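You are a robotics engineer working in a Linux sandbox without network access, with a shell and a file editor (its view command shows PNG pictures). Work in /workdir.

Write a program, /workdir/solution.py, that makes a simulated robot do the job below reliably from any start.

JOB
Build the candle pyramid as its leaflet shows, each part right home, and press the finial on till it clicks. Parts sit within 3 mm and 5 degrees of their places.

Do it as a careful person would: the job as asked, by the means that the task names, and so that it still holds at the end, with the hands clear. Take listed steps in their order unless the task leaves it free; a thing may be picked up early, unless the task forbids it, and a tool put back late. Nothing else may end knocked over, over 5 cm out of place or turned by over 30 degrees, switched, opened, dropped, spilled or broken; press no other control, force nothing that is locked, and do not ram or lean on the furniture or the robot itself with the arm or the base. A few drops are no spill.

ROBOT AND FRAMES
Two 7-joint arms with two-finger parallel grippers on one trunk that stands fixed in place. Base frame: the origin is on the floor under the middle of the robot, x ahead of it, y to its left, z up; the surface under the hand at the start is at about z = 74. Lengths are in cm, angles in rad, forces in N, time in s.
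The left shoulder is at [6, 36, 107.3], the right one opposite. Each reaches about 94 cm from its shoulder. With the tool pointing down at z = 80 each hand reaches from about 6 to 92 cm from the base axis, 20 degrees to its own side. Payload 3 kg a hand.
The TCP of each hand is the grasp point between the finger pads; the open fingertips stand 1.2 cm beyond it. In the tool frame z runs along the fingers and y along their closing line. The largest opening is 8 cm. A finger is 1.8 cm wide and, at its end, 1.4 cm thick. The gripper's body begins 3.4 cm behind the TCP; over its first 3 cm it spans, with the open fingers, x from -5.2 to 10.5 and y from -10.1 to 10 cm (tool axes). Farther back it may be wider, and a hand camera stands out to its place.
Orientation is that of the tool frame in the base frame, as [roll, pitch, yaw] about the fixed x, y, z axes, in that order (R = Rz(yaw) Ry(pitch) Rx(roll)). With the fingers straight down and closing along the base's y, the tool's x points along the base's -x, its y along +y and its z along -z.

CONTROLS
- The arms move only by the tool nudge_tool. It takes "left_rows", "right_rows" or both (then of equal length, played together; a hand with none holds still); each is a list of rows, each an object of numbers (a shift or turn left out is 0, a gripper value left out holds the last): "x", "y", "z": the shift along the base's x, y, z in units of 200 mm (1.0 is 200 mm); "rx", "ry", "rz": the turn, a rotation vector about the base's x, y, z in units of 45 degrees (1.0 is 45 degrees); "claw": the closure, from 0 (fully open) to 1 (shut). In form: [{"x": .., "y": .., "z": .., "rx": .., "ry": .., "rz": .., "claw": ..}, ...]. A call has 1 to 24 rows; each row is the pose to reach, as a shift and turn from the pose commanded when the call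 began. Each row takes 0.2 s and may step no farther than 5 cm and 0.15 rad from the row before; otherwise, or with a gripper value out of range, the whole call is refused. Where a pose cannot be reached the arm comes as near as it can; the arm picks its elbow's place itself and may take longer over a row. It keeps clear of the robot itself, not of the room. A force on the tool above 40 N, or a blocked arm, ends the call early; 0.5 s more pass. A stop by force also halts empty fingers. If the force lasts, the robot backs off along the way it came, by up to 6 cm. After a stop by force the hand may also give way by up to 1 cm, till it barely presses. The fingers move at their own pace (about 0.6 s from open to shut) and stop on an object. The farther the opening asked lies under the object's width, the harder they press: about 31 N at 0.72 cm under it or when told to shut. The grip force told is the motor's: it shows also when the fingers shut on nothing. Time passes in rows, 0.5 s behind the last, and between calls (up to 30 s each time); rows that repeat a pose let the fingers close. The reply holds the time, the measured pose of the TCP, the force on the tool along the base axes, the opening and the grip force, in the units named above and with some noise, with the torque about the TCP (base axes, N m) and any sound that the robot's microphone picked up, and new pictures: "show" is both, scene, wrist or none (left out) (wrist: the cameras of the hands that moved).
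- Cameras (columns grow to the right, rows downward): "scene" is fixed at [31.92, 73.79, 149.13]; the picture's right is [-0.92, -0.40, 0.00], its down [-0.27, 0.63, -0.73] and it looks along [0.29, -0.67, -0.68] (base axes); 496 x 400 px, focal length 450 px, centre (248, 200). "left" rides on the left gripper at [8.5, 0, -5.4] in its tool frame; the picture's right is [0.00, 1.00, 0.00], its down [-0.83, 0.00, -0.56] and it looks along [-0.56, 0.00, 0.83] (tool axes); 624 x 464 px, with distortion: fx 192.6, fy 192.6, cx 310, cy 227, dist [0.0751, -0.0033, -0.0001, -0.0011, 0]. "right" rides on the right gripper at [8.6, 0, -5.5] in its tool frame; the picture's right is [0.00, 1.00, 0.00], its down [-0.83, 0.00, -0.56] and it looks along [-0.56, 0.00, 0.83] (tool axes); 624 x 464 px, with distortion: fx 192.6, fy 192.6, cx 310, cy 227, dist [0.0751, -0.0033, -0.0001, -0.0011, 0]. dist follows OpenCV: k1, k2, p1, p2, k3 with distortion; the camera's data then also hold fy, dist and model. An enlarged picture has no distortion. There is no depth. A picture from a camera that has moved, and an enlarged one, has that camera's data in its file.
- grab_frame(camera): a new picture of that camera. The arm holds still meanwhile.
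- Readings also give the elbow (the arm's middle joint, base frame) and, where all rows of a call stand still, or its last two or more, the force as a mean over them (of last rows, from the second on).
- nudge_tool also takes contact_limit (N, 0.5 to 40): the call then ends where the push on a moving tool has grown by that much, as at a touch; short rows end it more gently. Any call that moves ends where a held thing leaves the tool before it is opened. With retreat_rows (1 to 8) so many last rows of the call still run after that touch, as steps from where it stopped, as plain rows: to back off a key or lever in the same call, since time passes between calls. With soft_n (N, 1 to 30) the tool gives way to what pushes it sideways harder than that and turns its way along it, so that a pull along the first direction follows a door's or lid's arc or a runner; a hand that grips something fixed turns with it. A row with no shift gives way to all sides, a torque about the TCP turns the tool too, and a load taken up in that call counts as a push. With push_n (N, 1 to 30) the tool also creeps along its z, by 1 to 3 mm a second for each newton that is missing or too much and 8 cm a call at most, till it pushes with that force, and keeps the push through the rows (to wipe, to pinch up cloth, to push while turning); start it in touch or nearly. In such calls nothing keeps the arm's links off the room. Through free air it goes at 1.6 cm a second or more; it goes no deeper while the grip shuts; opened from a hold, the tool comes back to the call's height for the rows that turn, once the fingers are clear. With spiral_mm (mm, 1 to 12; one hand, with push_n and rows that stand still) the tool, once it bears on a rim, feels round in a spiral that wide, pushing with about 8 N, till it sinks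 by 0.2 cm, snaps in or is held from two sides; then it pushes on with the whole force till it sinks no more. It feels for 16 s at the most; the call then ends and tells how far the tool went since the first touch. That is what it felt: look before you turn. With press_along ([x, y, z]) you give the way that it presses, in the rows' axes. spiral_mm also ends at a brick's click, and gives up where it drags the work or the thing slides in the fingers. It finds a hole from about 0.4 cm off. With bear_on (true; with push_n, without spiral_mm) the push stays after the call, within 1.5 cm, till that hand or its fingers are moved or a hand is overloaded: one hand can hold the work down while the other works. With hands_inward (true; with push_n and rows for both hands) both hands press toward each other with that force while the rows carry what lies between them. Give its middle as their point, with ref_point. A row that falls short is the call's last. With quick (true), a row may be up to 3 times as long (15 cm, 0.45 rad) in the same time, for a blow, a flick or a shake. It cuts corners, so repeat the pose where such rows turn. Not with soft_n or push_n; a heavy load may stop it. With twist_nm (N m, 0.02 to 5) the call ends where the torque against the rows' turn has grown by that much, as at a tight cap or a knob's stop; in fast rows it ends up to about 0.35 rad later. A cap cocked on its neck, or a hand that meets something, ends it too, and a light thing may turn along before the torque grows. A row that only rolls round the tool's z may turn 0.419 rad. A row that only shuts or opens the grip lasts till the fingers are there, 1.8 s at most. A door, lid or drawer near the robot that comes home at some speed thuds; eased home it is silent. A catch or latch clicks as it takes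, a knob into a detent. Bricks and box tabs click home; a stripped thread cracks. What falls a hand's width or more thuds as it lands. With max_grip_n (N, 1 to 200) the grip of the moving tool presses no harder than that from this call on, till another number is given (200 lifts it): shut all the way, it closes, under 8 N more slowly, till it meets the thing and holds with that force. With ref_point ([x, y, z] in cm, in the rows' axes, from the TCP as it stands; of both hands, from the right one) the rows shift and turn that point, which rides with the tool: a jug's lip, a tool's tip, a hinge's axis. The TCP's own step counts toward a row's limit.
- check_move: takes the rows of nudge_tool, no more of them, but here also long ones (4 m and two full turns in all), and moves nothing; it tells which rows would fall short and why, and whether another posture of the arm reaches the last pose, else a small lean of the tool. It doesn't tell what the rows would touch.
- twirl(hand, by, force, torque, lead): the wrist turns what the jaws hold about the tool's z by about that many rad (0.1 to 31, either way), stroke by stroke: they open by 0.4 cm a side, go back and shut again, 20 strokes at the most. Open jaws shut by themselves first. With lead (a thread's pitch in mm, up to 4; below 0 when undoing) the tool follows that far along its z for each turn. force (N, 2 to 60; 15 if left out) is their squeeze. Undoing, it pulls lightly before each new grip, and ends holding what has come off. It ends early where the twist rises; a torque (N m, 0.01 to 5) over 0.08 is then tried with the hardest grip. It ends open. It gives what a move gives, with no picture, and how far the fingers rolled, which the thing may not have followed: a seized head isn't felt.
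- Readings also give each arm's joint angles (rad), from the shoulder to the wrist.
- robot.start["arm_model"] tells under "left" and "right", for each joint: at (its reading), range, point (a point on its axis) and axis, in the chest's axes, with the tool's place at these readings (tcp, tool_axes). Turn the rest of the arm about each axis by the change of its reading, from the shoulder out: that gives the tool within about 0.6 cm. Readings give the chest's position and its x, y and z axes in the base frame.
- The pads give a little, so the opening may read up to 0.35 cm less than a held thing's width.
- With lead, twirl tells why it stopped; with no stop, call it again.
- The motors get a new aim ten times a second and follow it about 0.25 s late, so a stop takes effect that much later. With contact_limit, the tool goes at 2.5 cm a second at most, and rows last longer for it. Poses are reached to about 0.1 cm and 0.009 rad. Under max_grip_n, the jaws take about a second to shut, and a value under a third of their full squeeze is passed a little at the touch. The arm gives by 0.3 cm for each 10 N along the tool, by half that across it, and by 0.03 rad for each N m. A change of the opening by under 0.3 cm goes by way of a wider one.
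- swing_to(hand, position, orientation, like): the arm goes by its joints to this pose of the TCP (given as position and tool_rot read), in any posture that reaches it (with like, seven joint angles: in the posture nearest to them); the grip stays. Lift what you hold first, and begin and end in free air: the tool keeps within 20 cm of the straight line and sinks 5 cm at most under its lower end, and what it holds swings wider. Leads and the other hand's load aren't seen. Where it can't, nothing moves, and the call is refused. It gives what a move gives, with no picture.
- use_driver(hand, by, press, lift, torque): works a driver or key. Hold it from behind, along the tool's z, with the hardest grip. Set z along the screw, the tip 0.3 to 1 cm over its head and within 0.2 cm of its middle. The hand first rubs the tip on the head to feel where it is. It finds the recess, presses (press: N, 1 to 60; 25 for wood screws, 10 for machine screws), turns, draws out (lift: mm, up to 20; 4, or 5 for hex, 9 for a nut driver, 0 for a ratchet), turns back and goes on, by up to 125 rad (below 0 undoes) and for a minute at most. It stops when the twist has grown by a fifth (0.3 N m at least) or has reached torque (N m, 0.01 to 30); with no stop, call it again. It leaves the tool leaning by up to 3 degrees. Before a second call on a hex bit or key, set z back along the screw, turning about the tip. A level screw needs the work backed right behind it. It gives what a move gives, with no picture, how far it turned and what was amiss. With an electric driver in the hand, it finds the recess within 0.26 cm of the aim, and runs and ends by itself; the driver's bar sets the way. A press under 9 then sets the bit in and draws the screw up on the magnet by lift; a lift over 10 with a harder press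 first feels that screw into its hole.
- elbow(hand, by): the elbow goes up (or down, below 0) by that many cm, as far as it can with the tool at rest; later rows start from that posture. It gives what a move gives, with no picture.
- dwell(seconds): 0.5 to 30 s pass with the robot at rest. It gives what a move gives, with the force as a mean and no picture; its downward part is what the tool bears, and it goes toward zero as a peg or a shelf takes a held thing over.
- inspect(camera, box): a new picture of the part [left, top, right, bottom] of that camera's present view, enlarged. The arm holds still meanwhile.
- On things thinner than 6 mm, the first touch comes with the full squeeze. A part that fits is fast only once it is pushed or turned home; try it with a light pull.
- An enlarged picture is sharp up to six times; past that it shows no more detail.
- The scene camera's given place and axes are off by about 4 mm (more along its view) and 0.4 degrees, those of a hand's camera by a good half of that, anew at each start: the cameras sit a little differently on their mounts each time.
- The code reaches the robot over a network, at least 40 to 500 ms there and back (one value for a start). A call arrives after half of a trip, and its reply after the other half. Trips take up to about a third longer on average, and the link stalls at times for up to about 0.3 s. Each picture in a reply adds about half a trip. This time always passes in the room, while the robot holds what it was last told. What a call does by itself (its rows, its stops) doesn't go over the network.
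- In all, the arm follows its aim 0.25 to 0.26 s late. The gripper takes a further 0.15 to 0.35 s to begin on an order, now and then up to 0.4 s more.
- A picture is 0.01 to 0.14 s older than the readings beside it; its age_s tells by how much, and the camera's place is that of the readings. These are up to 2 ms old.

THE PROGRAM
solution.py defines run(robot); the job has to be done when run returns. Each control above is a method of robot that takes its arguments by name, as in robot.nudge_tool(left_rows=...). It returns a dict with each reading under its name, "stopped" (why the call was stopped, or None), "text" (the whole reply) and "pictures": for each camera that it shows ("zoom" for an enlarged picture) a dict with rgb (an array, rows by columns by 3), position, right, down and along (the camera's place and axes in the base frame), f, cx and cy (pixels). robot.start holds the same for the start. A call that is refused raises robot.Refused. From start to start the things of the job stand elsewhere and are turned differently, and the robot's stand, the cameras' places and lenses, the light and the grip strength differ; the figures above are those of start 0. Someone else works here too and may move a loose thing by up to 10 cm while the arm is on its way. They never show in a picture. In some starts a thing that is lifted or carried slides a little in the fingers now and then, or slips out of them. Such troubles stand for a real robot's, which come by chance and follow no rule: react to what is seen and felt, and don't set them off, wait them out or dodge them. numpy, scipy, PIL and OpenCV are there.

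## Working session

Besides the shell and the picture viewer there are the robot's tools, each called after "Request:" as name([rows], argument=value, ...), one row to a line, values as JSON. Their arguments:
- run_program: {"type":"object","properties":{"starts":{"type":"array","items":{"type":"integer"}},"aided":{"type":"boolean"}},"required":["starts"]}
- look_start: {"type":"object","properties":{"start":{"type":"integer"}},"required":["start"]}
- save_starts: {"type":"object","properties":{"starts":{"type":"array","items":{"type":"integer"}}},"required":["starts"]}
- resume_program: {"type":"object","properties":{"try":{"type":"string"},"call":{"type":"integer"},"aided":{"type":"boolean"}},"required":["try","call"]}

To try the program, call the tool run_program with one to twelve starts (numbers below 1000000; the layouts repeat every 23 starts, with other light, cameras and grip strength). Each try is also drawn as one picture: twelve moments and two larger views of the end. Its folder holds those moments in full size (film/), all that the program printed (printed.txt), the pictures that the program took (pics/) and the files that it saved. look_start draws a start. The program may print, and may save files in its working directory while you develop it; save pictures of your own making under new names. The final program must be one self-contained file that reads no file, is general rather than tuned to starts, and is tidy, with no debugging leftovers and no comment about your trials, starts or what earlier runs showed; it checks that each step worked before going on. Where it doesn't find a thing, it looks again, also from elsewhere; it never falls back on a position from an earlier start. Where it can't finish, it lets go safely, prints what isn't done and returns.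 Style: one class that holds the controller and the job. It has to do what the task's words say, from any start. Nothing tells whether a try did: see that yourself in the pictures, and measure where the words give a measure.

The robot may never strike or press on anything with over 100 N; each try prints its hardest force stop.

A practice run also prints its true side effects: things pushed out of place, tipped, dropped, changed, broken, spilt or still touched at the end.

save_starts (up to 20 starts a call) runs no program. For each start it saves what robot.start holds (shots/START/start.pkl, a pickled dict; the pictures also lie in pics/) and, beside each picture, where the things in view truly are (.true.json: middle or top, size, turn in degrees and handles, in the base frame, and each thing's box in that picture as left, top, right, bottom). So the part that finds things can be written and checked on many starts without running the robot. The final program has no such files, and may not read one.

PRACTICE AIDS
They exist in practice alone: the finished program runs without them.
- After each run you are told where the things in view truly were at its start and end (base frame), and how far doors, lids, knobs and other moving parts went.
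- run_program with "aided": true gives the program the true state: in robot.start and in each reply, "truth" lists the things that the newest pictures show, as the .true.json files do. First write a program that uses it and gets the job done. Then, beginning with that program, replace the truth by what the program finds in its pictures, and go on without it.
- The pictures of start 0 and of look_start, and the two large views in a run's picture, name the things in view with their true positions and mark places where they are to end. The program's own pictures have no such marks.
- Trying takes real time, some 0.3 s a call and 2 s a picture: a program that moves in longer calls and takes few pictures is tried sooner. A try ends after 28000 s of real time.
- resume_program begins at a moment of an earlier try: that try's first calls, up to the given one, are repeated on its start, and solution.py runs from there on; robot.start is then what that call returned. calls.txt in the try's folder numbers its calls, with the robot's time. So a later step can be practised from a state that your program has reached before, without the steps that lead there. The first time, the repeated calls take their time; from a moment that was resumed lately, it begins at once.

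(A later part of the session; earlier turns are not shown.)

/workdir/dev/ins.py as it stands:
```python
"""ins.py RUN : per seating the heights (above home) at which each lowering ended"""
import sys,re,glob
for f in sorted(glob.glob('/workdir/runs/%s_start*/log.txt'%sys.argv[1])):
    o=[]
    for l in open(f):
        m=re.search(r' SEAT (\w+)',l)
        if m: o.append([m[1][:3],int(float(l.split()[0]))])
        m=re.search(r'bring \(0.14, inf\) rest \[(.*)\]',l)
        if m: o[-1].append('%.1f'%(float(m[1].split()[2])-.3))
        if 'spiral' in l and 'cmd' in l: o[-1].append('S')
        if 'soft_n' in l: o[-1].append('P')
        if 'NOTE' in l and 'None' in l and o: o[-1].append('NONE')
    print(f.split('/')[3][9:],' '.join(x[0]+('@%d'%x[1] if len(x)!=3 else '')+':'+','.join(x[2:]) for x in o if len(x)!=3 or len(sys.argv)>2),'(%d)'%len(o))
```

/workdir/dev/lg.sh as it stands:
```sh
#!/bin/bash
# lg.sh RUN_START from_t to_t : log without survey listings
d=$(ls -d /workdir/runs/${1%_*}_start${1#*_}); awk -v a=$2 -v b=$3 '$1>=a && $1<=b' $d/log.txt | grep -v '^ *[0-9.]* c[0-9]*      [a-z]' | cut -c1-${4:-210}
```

```bash
cd /workdir; dev/lg.sh 025_103 1003 1046 220 | head -30; echo; dev/lg.sh 025_103 1100 1215 200 | head -70
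```

```text
1003.6 c549   spin hub -2.0
1003.6 c549   fit#179 hub seated OK ['0.61/0.67'] [0.7  0.63] sh 1.6 d [-0.   -0.02 -0.02] [ 0.9 -0.3 -1.1] (65.68 -3.55 90.45 | 0.8 -2.0 118.6)
1003.6 c549   fit#180 vane loose OK ['0.61/0.62'] [0.57 0.68] sh 2.2 d [-0.03 -0.02  0.1 ] [ 2.7 -2.4  0.1] (64.66 -5.32 92.34 | -1.5 3.9 -121.3)
1003.6 c549   NOTE vane 2 off [0. 0. 0.] 0.0 deg
1003.6 c549 FETCH vane left cost 4.8 seat 3  grip (2.02 0.00 1.32 | 180.0 6.0 180.0) skew 0.00 asp | 21.0 0.0 0.0) goal (66.69 -5.34 92.18 | -0.8 2.0 -61.4) cpu 319
1008.7 c550    travel left (57.12 27.98 83.64 | -164.4 -1.4 -178.8) [ 0.2  0.3 -0.1  2.3  0.6  0.6 -0.4] planned [ 0.1  0.3  0.1  2.3  0.5  0.5 -0.3]
1008.7 c551   fit#181 vane loose OK ['0.67/0.70'] [0.7] sh 1.1 d [-0.01 -0.04 -0.01] [-0.1  0.3  0.1] (54.85 27.46 75.88 | -36.7 7.6 -0.3)
1012.0 c554   fit#182 vane loose OK ['0.68/0.71'] [0.71] sh 0.9 d [ 0.04 -0.03  0.03] [ 0.   0.1 -0.2] (54.89 27.44 75.91 | -36.6 7.7 -0.4)
1017.1 c557    cmd l 2 {} (57.13 27.91 76.97 | -164.2 -2.3 -178.2) F [-1.5, -1.5, 3.9] w 1.4 19.8
1018.0 c558    cmd l 6 {} (57.15 27.95 77.29 | -164.0 -2.2 -178.3) F [-2.2, -0.5, 5.6] w 1.14 25.7 stopped in row 2 (left hand): the force on the tool passed its limit at 40 N (the readings are from after the stop); the 
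1018.0 c558 TROUBLE RuntimeError('the left arm was stopped on its way')
1018.0 c558 SETBACK RuntimeError('the left arm was stopped on its way')
1020.4 c559 LAY_DOWN vane left cost 11.7 seat None aside grip (2.07 0.00 1.47 | 180.0 6.0 180.0) skew 0.00 asp | 0.0 0.0 0.0) goal (56.24 29.95 75.93 | -22.0 8.0 -90.0) cpu 324
1028.7 c560    travel left (56.85 27.73 80.11 | -157.9 -2.8 92.2) [ 0.1  0.5  0.   2.   0.   1.  -1.4] planned [ 0.2  0.5 -0.   2.   0.   1.  -1.4]
1028.7 c561   fit#183 vane held OK ['0.71/0.77'] [0.77] sh 0.5 d [-0.02 -0.08  0.06] [ 0.7  2.  -0.2] (56.28 29.90 79.13 | -24.4 9.0 -90.6)
1030.2 c562    bring () rest [0.07 0.01 0.08] 0.5 deg
1032.7 c563    cmd l 13 {'contact_limit': 5} (56.78 27.75 77.29 | -160.6 -1.5 92.3) F [-0.6, -0.2, 0.8] w 1.15 26.1 TOUCH 9 (
1032.7 c563    bring (0.2,) rest [ 0.01 -0.06  1.31] 0.5 deg
1033.9 c564    cmd l 2 {} (56.78 27.75 77.28 | -160.6 -1.5 92.3) F [-0.1, -0.2, -0.1] w 2.31 0.1
1033.9 c565   CLINGS vane
1035.5 c566    cmd l 2 {} (56.78 27.75 77.30 | -160.6 -1.5 92.3) F [0.2, 0.6, 0.3] w 1.14 16.2
1036.7 c567    cmd l 2 {} (56.78 27.75 77.29 | -160.6 -1.5 92.3) F [0.5, -0.1, 0.2] w 2.26 0.0
1036.7 c568   CLINGS vane
1038.3 c569    cmd l 2 {} (56.82 27.75 77.37 | -160.5 -1.6 92.3) F [-0.5, -0.4, 3.1] w 1.14 20.8
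1039.4 c570    cmd l 2 {} (56.82 27.76 77.26 | -160.5 -1.6 92.3) F [-0.4, -0.8, -0.1] w 2.36 0.1
1039.4 c571   CLINGS vane
1041.0 c572    cmd l 2 {} (56.83 27.76 77.27 | -160.5 -1.5 92.3) F [-0.6, 0.2, -0.4] w 1.13 21.2
1042.4 c573    cmd l 2 {} (56.83 27.76 77.27 | -160.6 -1.6 92.3) F [0.1, -0.7, 0.0] w 2.25 0.1
1045.2 c575   fit#184 vane loose OK ['0.63/0.66'] [0.66] sh 1.0 d [ 0.27 -0.18 -0.1 ] [-0.5 -0.7 -1.2] (56.38 29.76 75.91 | -36.3 7.5 -91.1)
1045.2 c575 SURVEY

1100.1 c607    cmd l 2 {} (56.84 27.45 77.09 | -164.8 -7.6 88.7) F [-0.7, 0.6, 3.0] w 1.16 21.6
1101.9 c609   fit#211 vane held OK ['0.65/0.69'] [0.69] sh 0.7 d [ 0.01 -0.06  0.25] [0.1 0.8 0.4] (56.48 29.82 79.45 | -16.1 7.7 -91.2)
1101.9 c609 SEAT vane left cost 1.2 seat 1  grip (2.10 0.03 1.37 | 179.1 -0.0 179.7) skew 0.00 asp | 0.0 0.0 0.0) goal (63.69 -3.39 92.11 | -0.0 -0.0 178.3) cpu 339
1108.2 c611    straighten left -0.0 [ 0.3  0.5  0.3  1.6 -0.2  1.  -2.4] [ 0.3  0.5  0.3  1.6 -0.2  1.  -2.4]
1108.2 c611    travel left (61.48 -3.38 98.53 | 179.2 -0.1 -1.5) [ 0.3  0.5  0.3  1.6 -0.2  1.  -2.4] planned [ 0.6  0.5  0.   1.6 -0.   1.  -2.5]
1111.5 c612    travel right (77.12 -23.52 108.73 | -179.9 50.4 -96.1) [ 0.   0.5 -0.   1.5  1.   1.3 -1.8] planned [-0.1  0.5  0.1  1.5  0.9  1.2 -1.8]
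1111.5 c612    post right True [ 12. -30.  12.] [ 0.   0.5 -0.   1.5  1.   1.3 -1.8]
1111.5 c614   fit#212 vane held OK ['0.69/0.73'] [0.72 0.75] sh 1.3 d [ 0.19 -0.13  0.13] [ 0.1 -0.5 -0.1] (63.75 -3.55 97.31 | -0.2 0.6 178.6)
1111.5 c616   spin hub 0.0
1111.5 c616   fit#213 hub seated OK ['0.45/0.58'] [0.82 0.26] sh 1.7 d [-0.07  0.01  0.09] [0.3 0.9 0.7] (65.62 -3.44 90.40 | 0.7 -0.7 119.1)
1113.2 c617    bring () rest [-0.05 -0.03  0.06] 0.1 deg
1115.2 c618    bring () rest [ 0.09  0.08 -0.02] 0.1 deg
1115.2 c620   spin hub 0.0
1115.2 c620   fit#214 hub seated OK ['0.50/0.66'] [0.85 0.4 ] sh 1.6 d [0.04 0.01 0.06] [ 0.9  0.2 -0. ] (65.66 -3.42 90.45 | 0.4 -1.5 119.1)
1115.2 c620   fit#215 vane held OK ['0.60/0.69'] [0.7  0.68] sh 1.1 d [ 0.06 -0.04  0.02] [-0.2  0.  -0.1] (63.83 -3.38 94.12 | -0.0 -0.9 179.0)
1116.6 c621    bring () rest [ 0.06 -0.   -0.03] 1.1 deg
1120.3 c622    cmd l 14 {'contact_limit': 5} (61.47 -3.30 93.56 | 179.3 1.4 -1.0) F [0.4, -0.1, 0.9] w 1.15 21.5 TOUCH 14 
1120.3 c622    bring (0.14, inf) rest [ 0.1  -0.04  0.29] 1.1 deg
1121.6 c623    cmd l 2 {} (61.51 -3.24 93.58 | 179.3 1.4 -1.0) F [-0.9, -0.6, -0.7] w 2.28 0.1
1124.6 c627   spin hub 4.0
1124.6 c627   fit#216 hub seated OK ['0.47/0.62'] [0.8  0.52] sh 1.3 d [-0.02  0.01  0.01] [ 0.  -0.7  1.9] (65.64 -3.42 90.47 | -0.2 -1.2 121.0)
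1124.6 c627   fit#217 vane loose OK ['0.43/0.48', '0.63/0.68'] [0.46 0.5 ] sh 1.4 d [-0.05  0.06  0.01] [ 0.3 -4.7 -1.4] (63.60 -3.43 92.29 | -1.5 4.3 179.6)
1124.6 c627   NOTE vane 1 off [0. 0. 0.] 0.0 deg
1124.6 c627 FETCH vane right cost 6.9 seat 5  grip (2.50 0.00 1.38 | 180.0 0.0 180.0) skew 0.00 asp | 21.0 0.0 0.0) goal (66.62 -1.70 92.30 | 1.0 -0.8 61.0) cpu 345
1135.7 c629    travel left (46.18 41.87 105.90 | -179.9 0.1 179.8) [-0.2 -0.4  0.   2.5  0.   1.  -0.2] planned [-0.1 -0.4 -0.1  2.5 -0.   1.  -0.1]
1142.5 c631    straighten right 2.1 [ 0.5  0.9 -0.6  1.4  0.3  1.2  0.6] [ 0.3  0.8 -0.2  1.4  0.1  1.2  0.7]
1142.5 c631    travel right (72.82 -30.67 83.79 | -164.0 -7.5 143.2) [ 0.3  0.8 -0.2  1.4  0.1  1.2  0.7] planned [ 0.1  0.8 -0.   1.4 -0.1  1.2  0.8]
1142.5 c631    travel right (72.82 -30.67 83.79 | -164.0 -7.5 143.2) [ 0.3  0.8 -0.2  1.4  0.1  1.2  0.7] planned [ 0.1  0.8 -0.   1.4 -0.1  1.2  0.8]
1142.5 c632   fit#218 vane loose OK ['0.67/0.70'] [0.7] sh 1.1 d [-0.01  0.03 -0.06] [ 0.4 -0.8 -0.1] (70.42 -29.48 75.91 | -36.0 7.3 -37.0)
1145.7 c635   fit#219 vane loose OK ['0.66/0.69'] [0.69] sh 0.9 d [-0.   -0.01  0.06] [-0.2  0.3 -0.1] (70.42 -29.49 75.97 | -36.3 7.4 -37.1)
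1151.1 c638    cmd r 2 {} (72.83 -30.54 76.87 | -164.6 -7.5 142.6) F [-0.5, -1.2, 0.0] w 1.16 16.7
1152.9 c640   fit#220 vane held OK ['0.34/0.38', '0.66/0.70', '0.21/0.30', '0.22/0.31'] [0.38] sh 0.8 d [0.14 0.2  0.66] [ 2.  -1.1 -0.5] (70.61 -29.05 80.10 | -13.1 7.8 -37.7)
1152.9 c640 SEAT vane right cost 1.2 seat 0  grip (2.51 -0.03 0.70 | -177.7 0.4 -179.9) skew 0.00 asp | 0.0 0.0 0.0) goal (64.62 -1.74 92.31 | -0.2 -1.2 121.0) cpu 346
1160.8 c642    travel right (63.47 0.30 98.14 | -177.3 1.4 -58.9) [ 0.4  0.5  0.2  1.7 -0.1  1.  -1.5] planned [ 0.5  0.5  0.1  1.7 -0.   1.  -1.6]
1164.8 c643    travel left (81.38 27.15 112.10 | -179.9 50.3 96.1) [-0.2  0.7  0.1  1.1  0.8  1.4 -1.7] planned [-0.1  0.7  0.1  1.1  0.8  1.4 -1.7]
1164.8 c643    post left True [16. 38. 15.] [-0.2  0.7  0.1  1.1  0.8  1.4 -1.7]
1164.8 c645   fit#221 vane held OK ['0.60/0.62'] [0.68 0.56] sh 1.6 d [0.03 0.06 0.09] [0.2 0.1 0.6] (64.73 -1.72 97.54 | -0.4 -1.2 121.5)
1164.8 c647   spin hub 0.0
1164.8 c647   fit#222 hub seated OK ['0.43/0.48'] [0.25 0.71] sh 1.5 d [ 0.07 -0.13  0.02] [ 0.3  0.2 -1.3] (65.71 -3.54 90.49 | -0.1 -1.6 119.7)
1166.7 c648    bring () rest [ 0.14 -0.04 -0.04] 0.4 deg
1168.6 c649    bring () rest [-0.12 -0.06 -0.09] 0.4 deg
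1168.6 c651   spin hub 2.0
1168.6 c651   fit#223 hub seated OK ['0.41/0.47'] [0.25 0.72] sh 1.4 d [ 0.01 -0.   -0.01] [-0.1 -0.3  0.1] (65.72 -3.55 90.48 | -0.3 -1.4 119.8)
1168.6 c651   fit#224 vane held OK ['0.58/0.61'] [0.63 0.6 ] sh 1.4 d [-0.05  0.07 -0.01] [-0.2 -0.4 -0.1] (64.59 -1.88 94.13 | -0.5 -1.4 119.9)
1170.1 c652    bring () rest [ 0.01 -0.01 -0.03] 0.2 deg
1172.0 c653    cmd r 14 {'contact_limit': 5} (63.59 0.20 94.35 | -177.5 1.9 -60.5) F [1.4, 0.6, 0.8] w 1.16 16.2 TOUCH 6 (
1172.0 c653    bring (0.14, inf) rest [0.03 0.   1.63] 0.2 deg
1173.5 c655    bring () rest [-0.05 -0.08 -0.03] 0.2 deg
1173.5 c657   spin hub 0.0
1173.5 c657   fit#225 hub seated OK ['0.39/0.45'] [0.31 0.6 ] sh 1.5 d [ 0.03 -0.03  0.03] [-0.2 -0.2 -0.3] (65.76 -3.57 90.51 | -0.4 -1.1 119.4)
1173.5 c657   fit#226 vane held OK ['0.59/0.61'] [0.69 0.54] sh 1.4 d [0.   0.05 0.03] [-0.4 -0.5  0.1] (64.71 -1.92 94.22 | -0.7 -0.8 120.0)
1175.0 c658    bring () rest [ 0.03 -0.07  0.01] 0.7 deg
1176.8 c659    cmd r 14 {'contact_limit': 5} (63.62 0.07 94.31 | -177.5 1.8 -60.5) F [0.7, 0.4, -0.1] w 1.16 16.4 TOUCH 6 (
1176.8 c659    bring (0.14, inf) rest [ 0.02 -0.07  1.61] 0.7 deg
1178.4 c661    bring () rest [ 0.06  0.04 -0.02] 0.7 deg
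1178.4 c663   spin hub 0.0
1178.4 c663   fit#227 hub seated OK ['0.40/0.46'] [0.35 0.57] sh 1.5 d [-0.   -0.01 -0.  ] [-0.3  0.2 -0.5] (65.75 -3.58 90.51 | -0.1 -0.9 118.9)
1178.4 c663   fit#228 vane held OK ['0.59/0.63'] [0.69 0.57] sh 1.5 d [-0.01 -0.04  0.02] [-0.1 -0.3 -0. ] (64.83 -1.91 94.25 | -0.9 -0.6 120.0)
1179.9 c664    bring () rest [-0.02 -0.09  0.05] 0.4 deg
1181.8 c665    cmd r 15 {'contact_limit': 5} (63.67 0.14 94.32 | -178.2 1.8 -61.9) F [0.1, 0.3, 1.8] w 1.17 15.9 TOUCH 7 (
1181.8 c665    bring (0.14, inf) rest [-0.   -0.08  1.65] 0.5 deg
1183.4 c667    bring () rest [ 0.01 -0.07  0.03] 0.4 deg
1183.4 c669   spin hub 0.0
1183.4 c669   fit#229 hub seated OK ['0.38/0.45'] [0.33 0.57] sh 1.4 d [-0.01 -0.01  0.02] [-0.  -0.5  0.1] (65.74 -3.58 90.53 | -0.5 -0.6 119.1)
1183.4 c669   fit#230 vane held OK ['0.58/0.61'] [0.68 0.54] sh 1.5 d [-0.02  0.02  0.02] [-0.  0. -0.] (64.80 -1.92 94.27 | 0.1 -1.0 118.6)
1184.8 c670    bring () rest [ 0.01 -0.02 -0.02] 0.8 deg
1186.6 c671    cmd r 14 {'contact_limit': 5} (63.71 0.17 94.30 | -178.4 2.2 -61.9) F [-0.7, 0.1, 1.7] w 1.17 16.7 TOUCH 6 (
1186.6 c671    bring (0.14, inf) rest [ 0.04 -0.02  1.62] 0.8 deg
1188.2 c673    bring () rest [-0.12  0.05 -0.03] 0.8 deg
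1188.2 c675   spin hub 2.0
```

View /workdir/runs/025_start103/film.png

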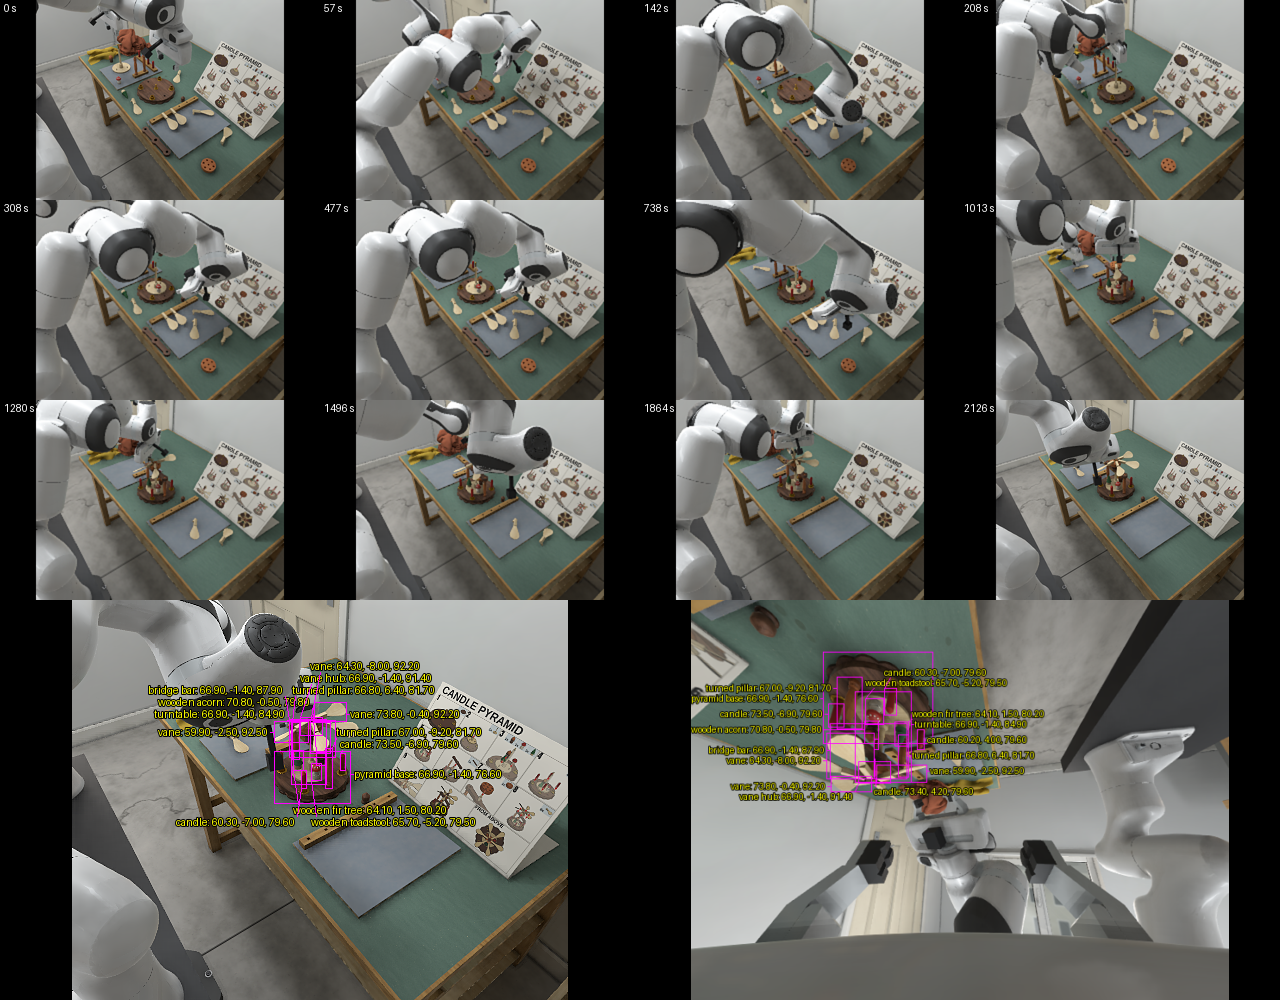

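```bash
cd /workdir; export OMP_NUM_THREADS=1; cat dev/rp.py; python dev/rp.py 025_103 223 224 226 2>&1 | tail
```

```text
exec(open('/workdir/dev/load.py').read())
KINDS={k.name:k for k in [BASE,VANE_TRAY,CANDLE_TRAY,LEAFLET]+STEPS}
def rundir(r): return r if '/' in r else sorted(glob.glob('/workdir/runs/*_start%s'%r if '_' not in r else '/workdir/runs/%s_start%s'%tuple(r.split('_'))))[-1]
def records(r):
    f=open(rundir(r)+'/fits.pkl','rb'); o=[]
    while True:
        try: o.append(pickle.load(f))
        except Exception: return o
_st=pickle.load(open('/workdir/shots/0/start.pkl','rb'))
def restore(r,d):
    """builder + views as they were at record d"""
    b=Builder(Record(start=_st)); pics=sorted(glob.glob(rundir(r)+'/pics/*_zoom.png'),key=lambda p:int(os.path.basename(p).split('_')[0]))
    b.things=[Record(kind=KINDS[n],place=p,seat=s,aside=False) for n,p,s in d['things']]; b.ground=d['ground']
    for a,x in zip(b.arms,d['arms']):
        vars(a).update({k:x[k] for k in('tool','opening','joints','tone','correction','shift','bias')}); a.load=b.things[x['load'][0]] if x['load'] else None
        a.grip=x['grip'] and Record(tool=x['grip'][0],width=x['grip'][1],cost=0)
    vs=[Record(arm=b.arms[v['arm']=='right'],reading=v['reading'],given=v['given'],place=v['place'],f=v['f'],centre=v['centre'],codes=None,ridges=None,surface=None,index=v['index'],
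        image=cv2.GaussianBlur(cv2.imread(pics[v['index']])[:,:,::-1].copy(),(0,0),.8),hands=[((FINGER,PALM,FITTINGS)[k],p) for k,p in v['hands']]) for v in d['views']]
    mark_known(vs,[]); l=sorted(glob.glob(rundir(r)+'/lay*.pkl'))
    if l: x=pickle.load(open(l[0],'rb')); b.clutter=x['clutter']; b.table=x['table']
    return b,vs
if __name__=='__main__':
    r=sys.argv[1]; R=records(r); ims=[]
    for n in map(int,sys.argv[2:]):
        d=R[n]; b,vs=restore(r,d); t=b.things[d['thing']]; old=t.place; ok=b.refit(t,vs,d['about']); print(n,t.kind.name,ok,show(old),show(t.place))
        if len(vs)>3: vs=sorted(vs,key=lambda v:-v.f/pixels_of(v,old[:3,3])[1]*in_picture(v,pixels_of(v,old[:3,3])[0]))[:2]
        for v in vs:
            im=draw(v,[(t.kind.shape,old)],1,b.bodies(t),(0,0,255)); im=draw(v,[(t.kind.shape,t.place)],1,b.bodies(t),(255,255,0),im); cv2.putText(im,'%d %s'%(n,t.kind.name),(3,20),0,.7,(0,255,255),2); ims.append(im)
    sheet(ims,min(4,len(ims)) if len(ims)>6 else min(3,len(ims)),w=468 if len(ims)>6 else 624)
223 hub True (65.71 -3.54 90.49 | -0.1 -1.6 119.7) (65.72 -3.55 90.48 | -0.3 -1.4 119.8)
224 vane True (64.64 -1.96 94.15 | -0.2 -1.7 120.0) (64.59 -1.88 94.13 | -0.5 -1.4 119.9)
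226 vane True (64.71 -1.97 94.19 | -0.5 -1.4 119.9) (64.71 -1.92 94.22 | -0.7 -0.8 120.0)
```

View /tmp/a.png

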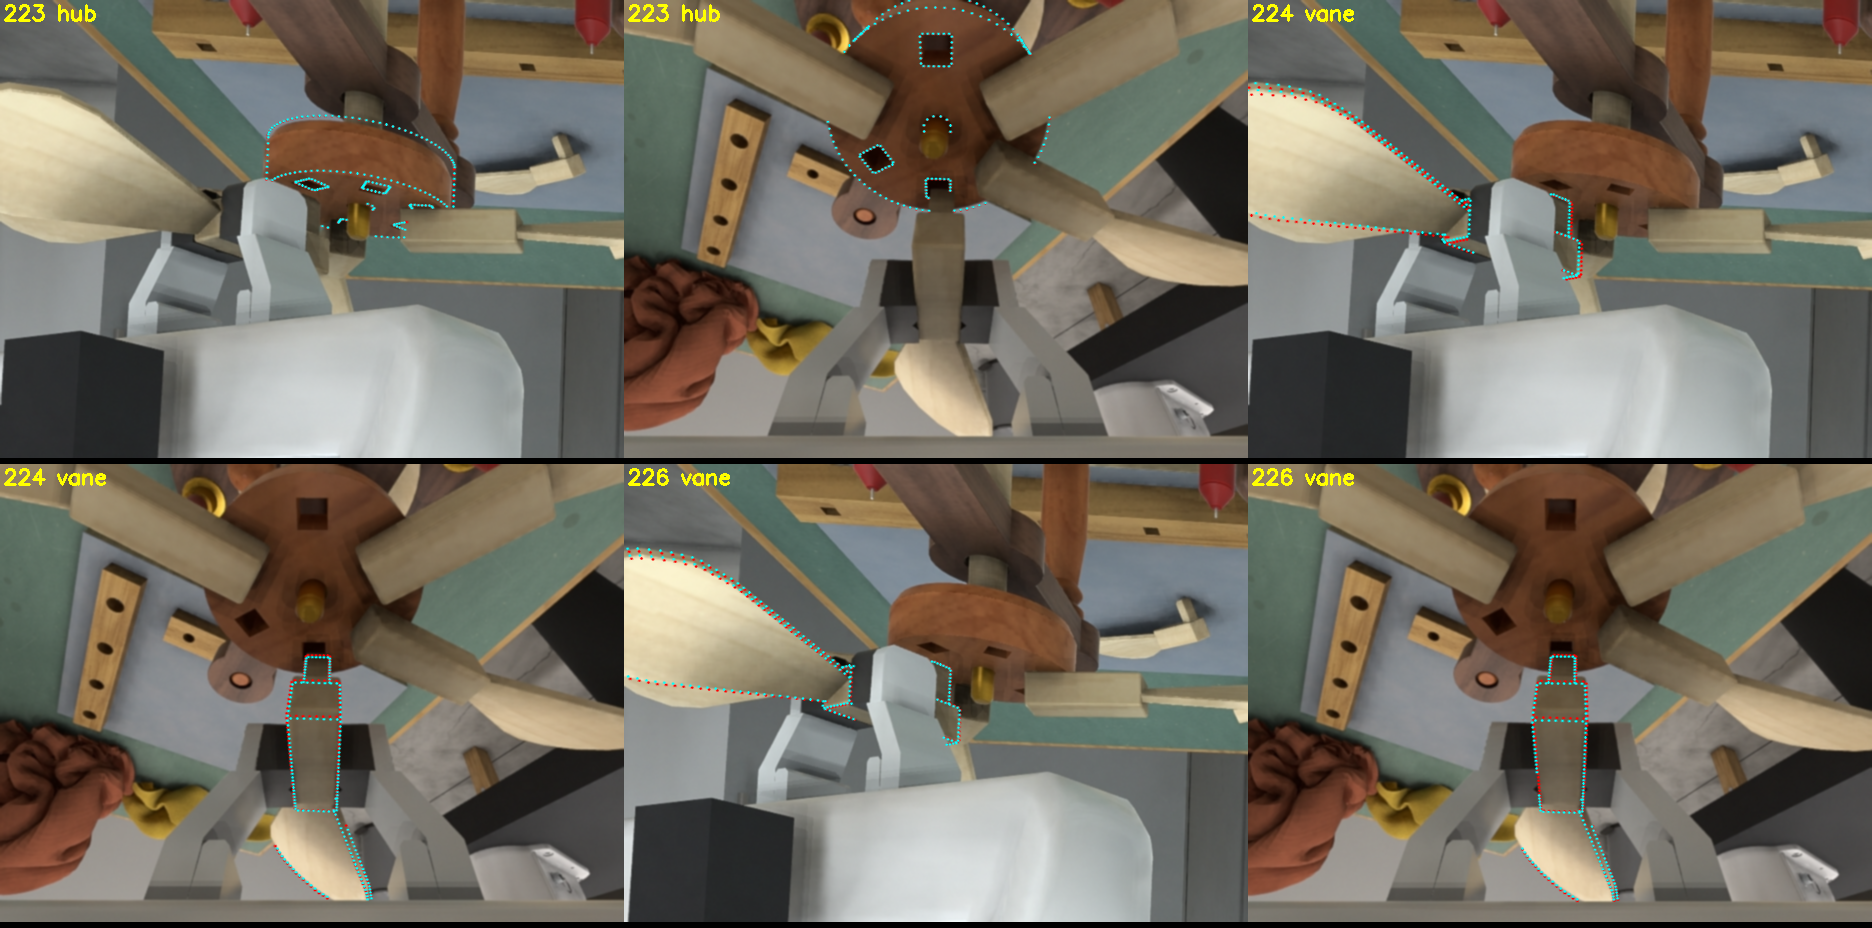

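```bash
cd /workdir; export OMP_NUM_THREADS=1; dev/lg.sh 025_103 1188 1283 170 | grep -v "bring ()\|spin" | head -40; grep -h " cal (" runs/025_start*/log.txt | awk '$1<100' | cut -c1-140; python dev/ins.py 025 | cut -c1-200 | head -40
```

```text
1188.2 c675   fit#231 hub seated OK ['0.38/0.45'] [0.37 0.53] sh 1.4 d [ 0.04 -0.1   0.01] [-0.5  0.   0.7] (65.78 -3.69 90.54 | -0.3 -0.3 119.7)
1188.2 c675   fit#232 vane held OK ['0.58/0.62'] [0.7  0.54] sh 1.4 d [ 0.04 -0.02 -0.02] [ 0.1 -0.1  0.1] (64.67 -1.86 94.19 | 0.0 -1.0 118.7)
1191.6 c677    cmd r 15 {'contact_limit': 5} (63.64 0.19 94.26 | -178.0 1.3 -60.8) F [-0.2, 0.1, 0.1] w 1.17 16.3 TOUCH 7 (
1191.6 c677    bring (0.14, inf) rest [0.04 0.09 1.59] 0.2 deg
1208.7 c678    cmd r 4 {'push_n': 8, 'spiral_mm': 2, 'press_along': [0.0021133748139863465, 0.006378516036047094, -0.9999774238351946]} (63.47 0.17 94.18 | -177.7 1.2 -61
1210.2 c679    cmd r 11 {'contact_limit': 5} (63.47 0.17 94.18 | -177.7 1.2 -60.8) F [-0.2, 1.4, 0.9] w 1.17 16.3 TOUCH 5 (
1210.2 c679    bring (0.14, inf) rest [-0.13  0.07  1.52] 0.5 deg
1211.8 c683   fit#233 hub seated OK ['0.40/0.47'] [0.37 0.59] sh 1.4 d [0.01 0.03 0.03] [-0.2 -0.2  0.6] (65.79 -3.66 90.58 | -0.3 -0.0 120.4)
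1211.8 c683   fit#234 vane held OK ['0.57/0.60'] [0.68 0.54] sh 1.4 d [0.03 0.01 0.07] [-1.4 -0.4 -0.1] (64.78 -2.01 94.33 | -0.4 1.3 119.7)
1215.3 c685    cmd r 15 {'contact_limit': 5} (63.52 0.13 94.24 | -178.3 2.4 -60.2) F [-0.3, 0.6, 1.6] w 1.17 16.6 TOUCH 7 (
1215.3 c685    bring (0.14, inf) rest [-0.03  0.05  1.58] 0.6 deg
1232.5 c686    cmd r 4 {'push_n': 8, 'spiral_mm': 2, 'press_along': [0.004866187332722723, 0.0033299096976752655, -0.9999826158100186]} (63.58 0.38 94.19 | -177.9 2.3 -61
1234.0 c687    cmd r 12 {'contact_limit': 5} (63.52 0.34 94.05 | -177.9 2.6 -60.2) F [0.4, 0.1, 0.5] w 1.17 16.7 TOUCH 5 (
1234.0 c687    bring (0.14, inf) rest [-0.03  0.26  1.38] 0.1 deg
1235.8 c691   fit#235 hub seated OK ['0.40/0.46'] [0.37 0.55] sh 1.4 d [-0.01 -0.02  0.02] [-0.1 -0.2 -0.7] (65.78 -3.68 90.60 | -0.5 0.1 119.6)
1235.8 c691   fit#236 vane held OK ['0.59/0.61'] [0.69 0.55] sh 1.4 d [-0.06 -0.05  0.03] [-0.5  0.2  0. ] (64.67 -1.93 94.34 | 0.0 0.3 120.3)
1239.2 c693    cmd r 15 {'contact_limit': 5} (63.60 0.18 94.23 | -178.0 2.5 -60.2) F [-0.6, 0.8, 0.8] w 1.17 16.4 TOUCH 7 (
1239.2 c693    bring (0.14, inf) rest [-0.01  0.06  1.58] 1.1 deg
1256.4 c694    cmd r 4 {'push_n': 8, 'spiral_mm': 2, 'press_along': [0.00802923385200278, 0.0020358524975925213, -0.9999656927656855]} (63.64 0.28 94.21 | -177.8 2.5 -61.
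1257.8 c695    cmd r 12 {'contact_limit': 5} (63.60 0.32 94.09 | -178.1 2.5 -60.1) F [0.2, 0.0, 0.3] w 1.17 16.9 TOUCH 4 (
1257.8 c695    bring (0.14, inf) rest [-0.    0.2   1.44] 1.2 deg
1259.6 c699   fit#237 hub seated OK ['0.41/0.48'] [0.36 0.62] sh 1.4 d [ 0.    0.01 -0.04] [-0.2  0.  -1.3] (65.78 -3.68 90.56 | -0.3 0.3 118.3)
1259.6 c699   fit#238 vane held OK ['0.58/0.61'] [0.67 0.57] sh 1.4 d [ 0.03  0.02 -0.03] [-0.  -0.3 -0.1] (64.73 -1.97 94.22 | -0.6 0.2 119.4)
1262.9 c701    cmd r 14 {'contact_limit': 5} (63.62 0.16 94.25 | -177.1 2.7 -60.9) F [0.1, 0.3, 0.6] w 1.17 16.8 TOUCH 6 (
1262.9 c701    bring (0.14, inf) rest [-0.02  0.02  1.6 ] 1.3 deg
1280.0 c702    cmd r 4 {'push_n': 8, 'spiral_mm': 2, 'press_along': [0.00781708186659757, -0.0017056249310060704, -0.9999679915250711]} (63.58 0.42 94.21 | -177.1 2.9 -62
1281.4 c703    cmd r 12 {'contact_limit': 5} (63.62 0.48 94.09 | -177.1 3.0 -61.0) F [0.2, 0.1, 0.3] w 1.17 16.7 TOUCH 4 (
1281.4 c703    bring (0.14, inf) rest [-0.02  0.34  1.43] 1.2 deg
1282.4 c704 TROUBLE RuntimeError('the vane would not go in')
1282.4 c704 SETBACK RuntimeError('the vane would not go in')
  73.6 c37     cal (0.08 -0.20 -0.14 | -0.2 0.1 0.0) [0. 0. 0.] [-0.07  0.05 -0.02]
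  73.6 c37     cal (-0.07 0.17 0.19 | -0.1 0.4 0.3) [-0.02  0.01  0.05] [-0.03  0.04 -0.06]
  69.3 c35     cal (-0.10 -0.10 -0.19 | -0.1 0.1 -0.2) [0. 0. 0.] [0.18 0.13 0.17]
  69.3 c35     cal (0.07 0.07 -0.03 | -0.0 0.1 -0.0) [ 0.12 -0.05  0.03] [-0. -0. -0.]
  71.2 c31     cal (0.17 -0.20 -0.58 | 0.1 -0.2 -0.2) [0. 0. 0.] [-0.05 -0.1  -0.04]
  71.2 c31     cal (-0.20 0.14 -0.22 | -0.2 -0.0 -0.0) [-0.02 -0.04 -0.04] [ 0.03 -0.05  0.08]
  77.1 c41     cal (0.10 0.04 -0.12 | -0.3 0.0 -0.0) [0. 0. 0.] [0.13 0.05 0.09]
  77.1 c41     cal (-0.28 0.04 -0.08 | -0.1 0.2 0.3) [ 0.09  0.01 -0.01] [ 0.03 -0.04  0.09]
  78.9 c32     cal (-0.03 -0.29 -0.12 | -0.1 -0.0 0.1) [0. 0. 0.] [0.04 0.16 0.09]
  78.9 c32     cal (-0.02 -0.29 -0.14 | -0.2 0.1 0.3) [0.09 0.07 0.  ] [-0.06  0.02 -0.04]
  80.9 c35     cal (0.24 0.03 0.30 | -0.0 -0.2 -0.2) [0. 0. 0.] [-0.04 -0.01 -0.17]
  80.9 c35     cal (-0.16 -0.04 -0.14 | -0.4 -0.1 0.1) [ 0.05 -0.   -0.01] [-0.05  0.03 -0.05]
  97.2 c44     cal (-0.05 -0.07 0.00 | -0.0 0.2 0.0) [0. 0. 0.] [ 0.02 -0.1   0.1 ]
  97.2 c44     cal (-0.02 -0.06 0.40 | -0.3 0.1 0.0) [-0.01 -0.06 -0.03] [ 0.03 -0.02  0.09]
  72.0 c34     cal (0.05 -0.02 0.71 | -0.0 -0.0 -0.2) [0. 0. 0.] [-0.06 -0.02  0.02]
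  72.0 c34     cal (-0.21 0.02 0.13 | 0.1 0.1 -0.2) [-0.02 -0.04  0.05] [-0.01 -0.01 -0.01]
  82.7 c40     cal (-0.01 0.08 0.32 | -0.2 -0.1 0.0) [0. 0. 0.] [-0.06 -0.04  0.05]
  82.7 c40     cal (-0.11 0.13 -0.04 | -0.2 -0.1 0.0) [-0.04  0.    0.01] [ 0.02 -0.02  0.08]
  76.0 c36     cal (-0.03 -0.09 -0.24 | -0.2 -0.1 0.1) [0. 0. 0.] [ 0.08 -0.03  0.04]
  76.0 c36     cal (0.06 0.29 -0.44 | 0.0 0.4 -0.1) [ 0.1  -0.02 -0.09] [ 0.04 -0.05  0.12]
102 van@926:1.3,1.3,1.3,0.1 van@1061:1.1,-0.0 van@1234:1.2,-0.0 (19)
103 can@651:1.4,0.0 van@977:1.2,-0.0 van@1152:1.3,1.3,1.3,1.3,1.3,S,1.2,1.3,S,1.1,1.3,S,1.1,1.3,S,1.1 van@1679: van@1798:2.6,2.4,2.5,2.5,2.5,S,2.5,2.5,S,2.0,2.1,S,2.1,2.5,S,2.3 van@2048: (21)
104  (19)
110  (19)
112 can@548:1.3,0.0 fin@1186:0.9,1.1,-0.0 (19)
113 bri@1005: hub@1168:2.9,0.1 (20)
114 fir@234:1.0,1.0,0.0 aco@407:1.0,0.0 can@608:1.4,0.0 can@661:1.4,0.0 pil@758:1.3,0.0 van@908:1.3,0.0 van@951: van@1067:1.2,-0.1 fin@1286:1.1,1.1,1.1,1.1,1.0,S,-0.0 (20)
94 aco@367:0.8,-0.0 can@520:1.3,0.0 bri@685:3.3,0.0 van@910:1.3,0.0 van@1040:1.2,1.2,-0.0 fin@1090:1.0,0.0 (19)
98 can@609:1.2,1.4,-0.0 hub@888:2.9,2.9,0.0 van@1255: (18)
99 can@551:1.4,-0.0 can@660:1.4,0.1 van@1121:1.2,-0.0,NONE van@1295:1.4,0.1 (19)
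```

```bash
cd /workdir; export OMP_NUM_THREADS=1; dev/lg.sh 025_103 1655 1700 200 | head -40; python dev/rp.py 025_103 312 315 317 2>&1 | tail -3
```

```text
1656.9 c910    bring (0.14, inf) rest [0.08 0.04 0.23] 0.7 deg
1658.7 c911    cmd l 2 {} (68.13 0.09 93.73 | 178.7 1.7 -123.4) F [-0.3, -0.1, 0.3] w 2.36 0.0
1661.7 c915   spin hub 120.0
1661.7 c915   fit#311 hub seated OK ['0.35/0.48'] [0.68 0.35] sh 1.1 d [-0.02 -0.04  0.02] [ -0.9  -3.6 119.9] (65.66 -3.42 90.47 | -0.6 1.4 -123.2)
1661.7 c915   fit#312 vane loose OK ['0.58/0.66'] [0.91 0.51] sh 1.1 d [0.01 0.03 0.1 ] [-0.7 -1.8  0.5] (63.66 -3.32 92.36 | -0.9 2.0 177.3)
1661.7 c915   NOTE vane 5 off [0. 0. 0.] 0.0 deg
1661.7 c915 FETCH vane right cost 6.0 seat 0  grip (2.10 -0.00 1.32 | 180.0 0.0 -0.0) skew 0.00 asp | 21.0 0.0 0.0) goal (64.55 -5.14 92.22 | -0.6 1.4 -123.2) cpu 431
1669.7 c916    travel right (69.92 -48.67 82.88 | 163.2 7.2 16.7) [ 0.   0.7 -0.2  1.8 -0.3  0.7 -3.3] planned [-0.   0.6 -0.1  1.8 -0.4  0.7 -3.3]
1669.7 c917   fit#313 vane loose OK ['0.79/0.82'] [0.82] sh 1.5 d [ 0.09 -0.09  0.04] [ 0.3  0.3 -0.3] (68.10 -49.97 75.09 | -37.6 7.4 16.3)
1672.9 c920   fit#314 vane loose OK ['0.76/0.79'] [0.79] sh 1.4 d [0.01 0.04 0.03] [0.2 0.3 0. ] (68.11 -49.93 75.13 | -37.3 7.7 16.3)
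1677.8 c923    cmd r 2 {} (70.20 -48.87 76.05 | 163.2 7.7 16.5) F [-0.4, 0.1, 2.9] w 1.16 21.0
1679.6 c925   fit#315 vane held OK ['0.71/0.73'] [0.73] sh 1.1 d [0.03 0.1  0.21] [-1.2 -0.  -0.3] (68.14 -49.83 78.76 | -17.9 8.0 16.1)
1679.6 c925 SEAT vane right cost 4.0 seat 0  grip (2.12 -0.03 1.12 | -178.9 -0.4 0.3) skew 0.00 asp | 0.0 0.0 0.0) goal (64.55 -5.14 92.22 | -0.6 1.4 -123.2) cpu 432
1685.9 c927    straighten left 22.0 [ 0.5 -0.5 -0.7  2.5 -0.4  1.1  0.1] [-0.1 -0.4 -0.1  2.6 -0.   1.  -0.1]
1685.9 c927    travel left (45.89 42.22 105.85 | -179.8 0.2 179.8) [-0.1 -0.4 -0.1  2.6 -0.   1.  -0.1] planned [-0.1 -0.4 -0.1  2.5 -0.   1.  -0.1]
1693.7 c930    straighten right -0.0 [ 0.9  0.4 -0.5  1.8  0.2  1.  -0.7] [ 0.9  0.4 -0.5  1.8  0.2  1.  -0.7]
1693.7 c930    travel right (63.33 -6.90 98.47 | -179.4 1.2 -123.1) [ 0.9  0.4 -0.5  1.8  0.2  1.  -0.7] planned [ 0.4  0.4  0.   1.8 -0.   0.9 -0.5]
1693.7 c930    travel right (63.33 -6.90 98.47 | -179.4 1.2 -123.1) [ 0.9  0.4 -0.5  1.8  0.2  1.  -0.7] planned [ 0.4  0.4  0.   1.8 -0.   0.9 -0.5]
1696.5 c931    travel left (58.28 22.32 119.20 | 179.9 35.9 141.1) [ 0.3 -0.3 -0.1  2.3  0.4  0.6 -0.7] planned [ 0.3 -0.3 -0.1  2.3  0.4  0.6 -0.7]
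1696.5 c931    post left True [-14.  34.  25.] [ 0.3 -0.3 -0.1  2.3  0.4  0.6 -0.7]
1696.5 c933   fit#316 vane held OK ['0.61/0.63'] [0.58 0.68] sh 1.6 d [ 0.04  0.02 -0.02] [-1.2 -1.5 -0.3] (64.53 -5.08 97.41 | 1.4 1.4 -123.7)
1696.5 c935   spin hub -96.0
1696.5 c935   fit#317 hub seated FAILED ['0.08/0.21'] [0.21 0.19] sh 0.6 d [ 0.  0. -0.] [  0.5   2.5 -96. ] (65.66 -3.42 90.47 | -1.4 -0.7 140.8)
1696.5 c935 TROUBLE RuntimeError('the hub is not where it was expected')
1696.5 c935 SETBACK RuntimeError('the hub is not where it was expected')
1696.5 c935 LAY_DOWN vane right cost 15.8 seat None aside grip (2.16 0.00 1.12 | 179.2 -0.2 0.5) skew 0.00 asp | 0.0 0.0 0.0) goal (60.05 -28.79 76.00 | -16.0 8.0 -90.0) cpu 440
312 vane True (63.65 -3.36 92.26 | -1.5 0.2 176.8) (63.66 -3.32 92.36 | -0.9 2.0 177.3)
315 vane True (68.11 -49.92 78.54 | -16.7 7.7 16.5) (68.14 -49.83 78.76 | -17.9 8.0 16.1)
317 hub False (65.66 -3.42 90.47 | -0.6 1.4 -123.2) (65.66 -3.42 90.47 | -1.4 -0.7 140.8)
```

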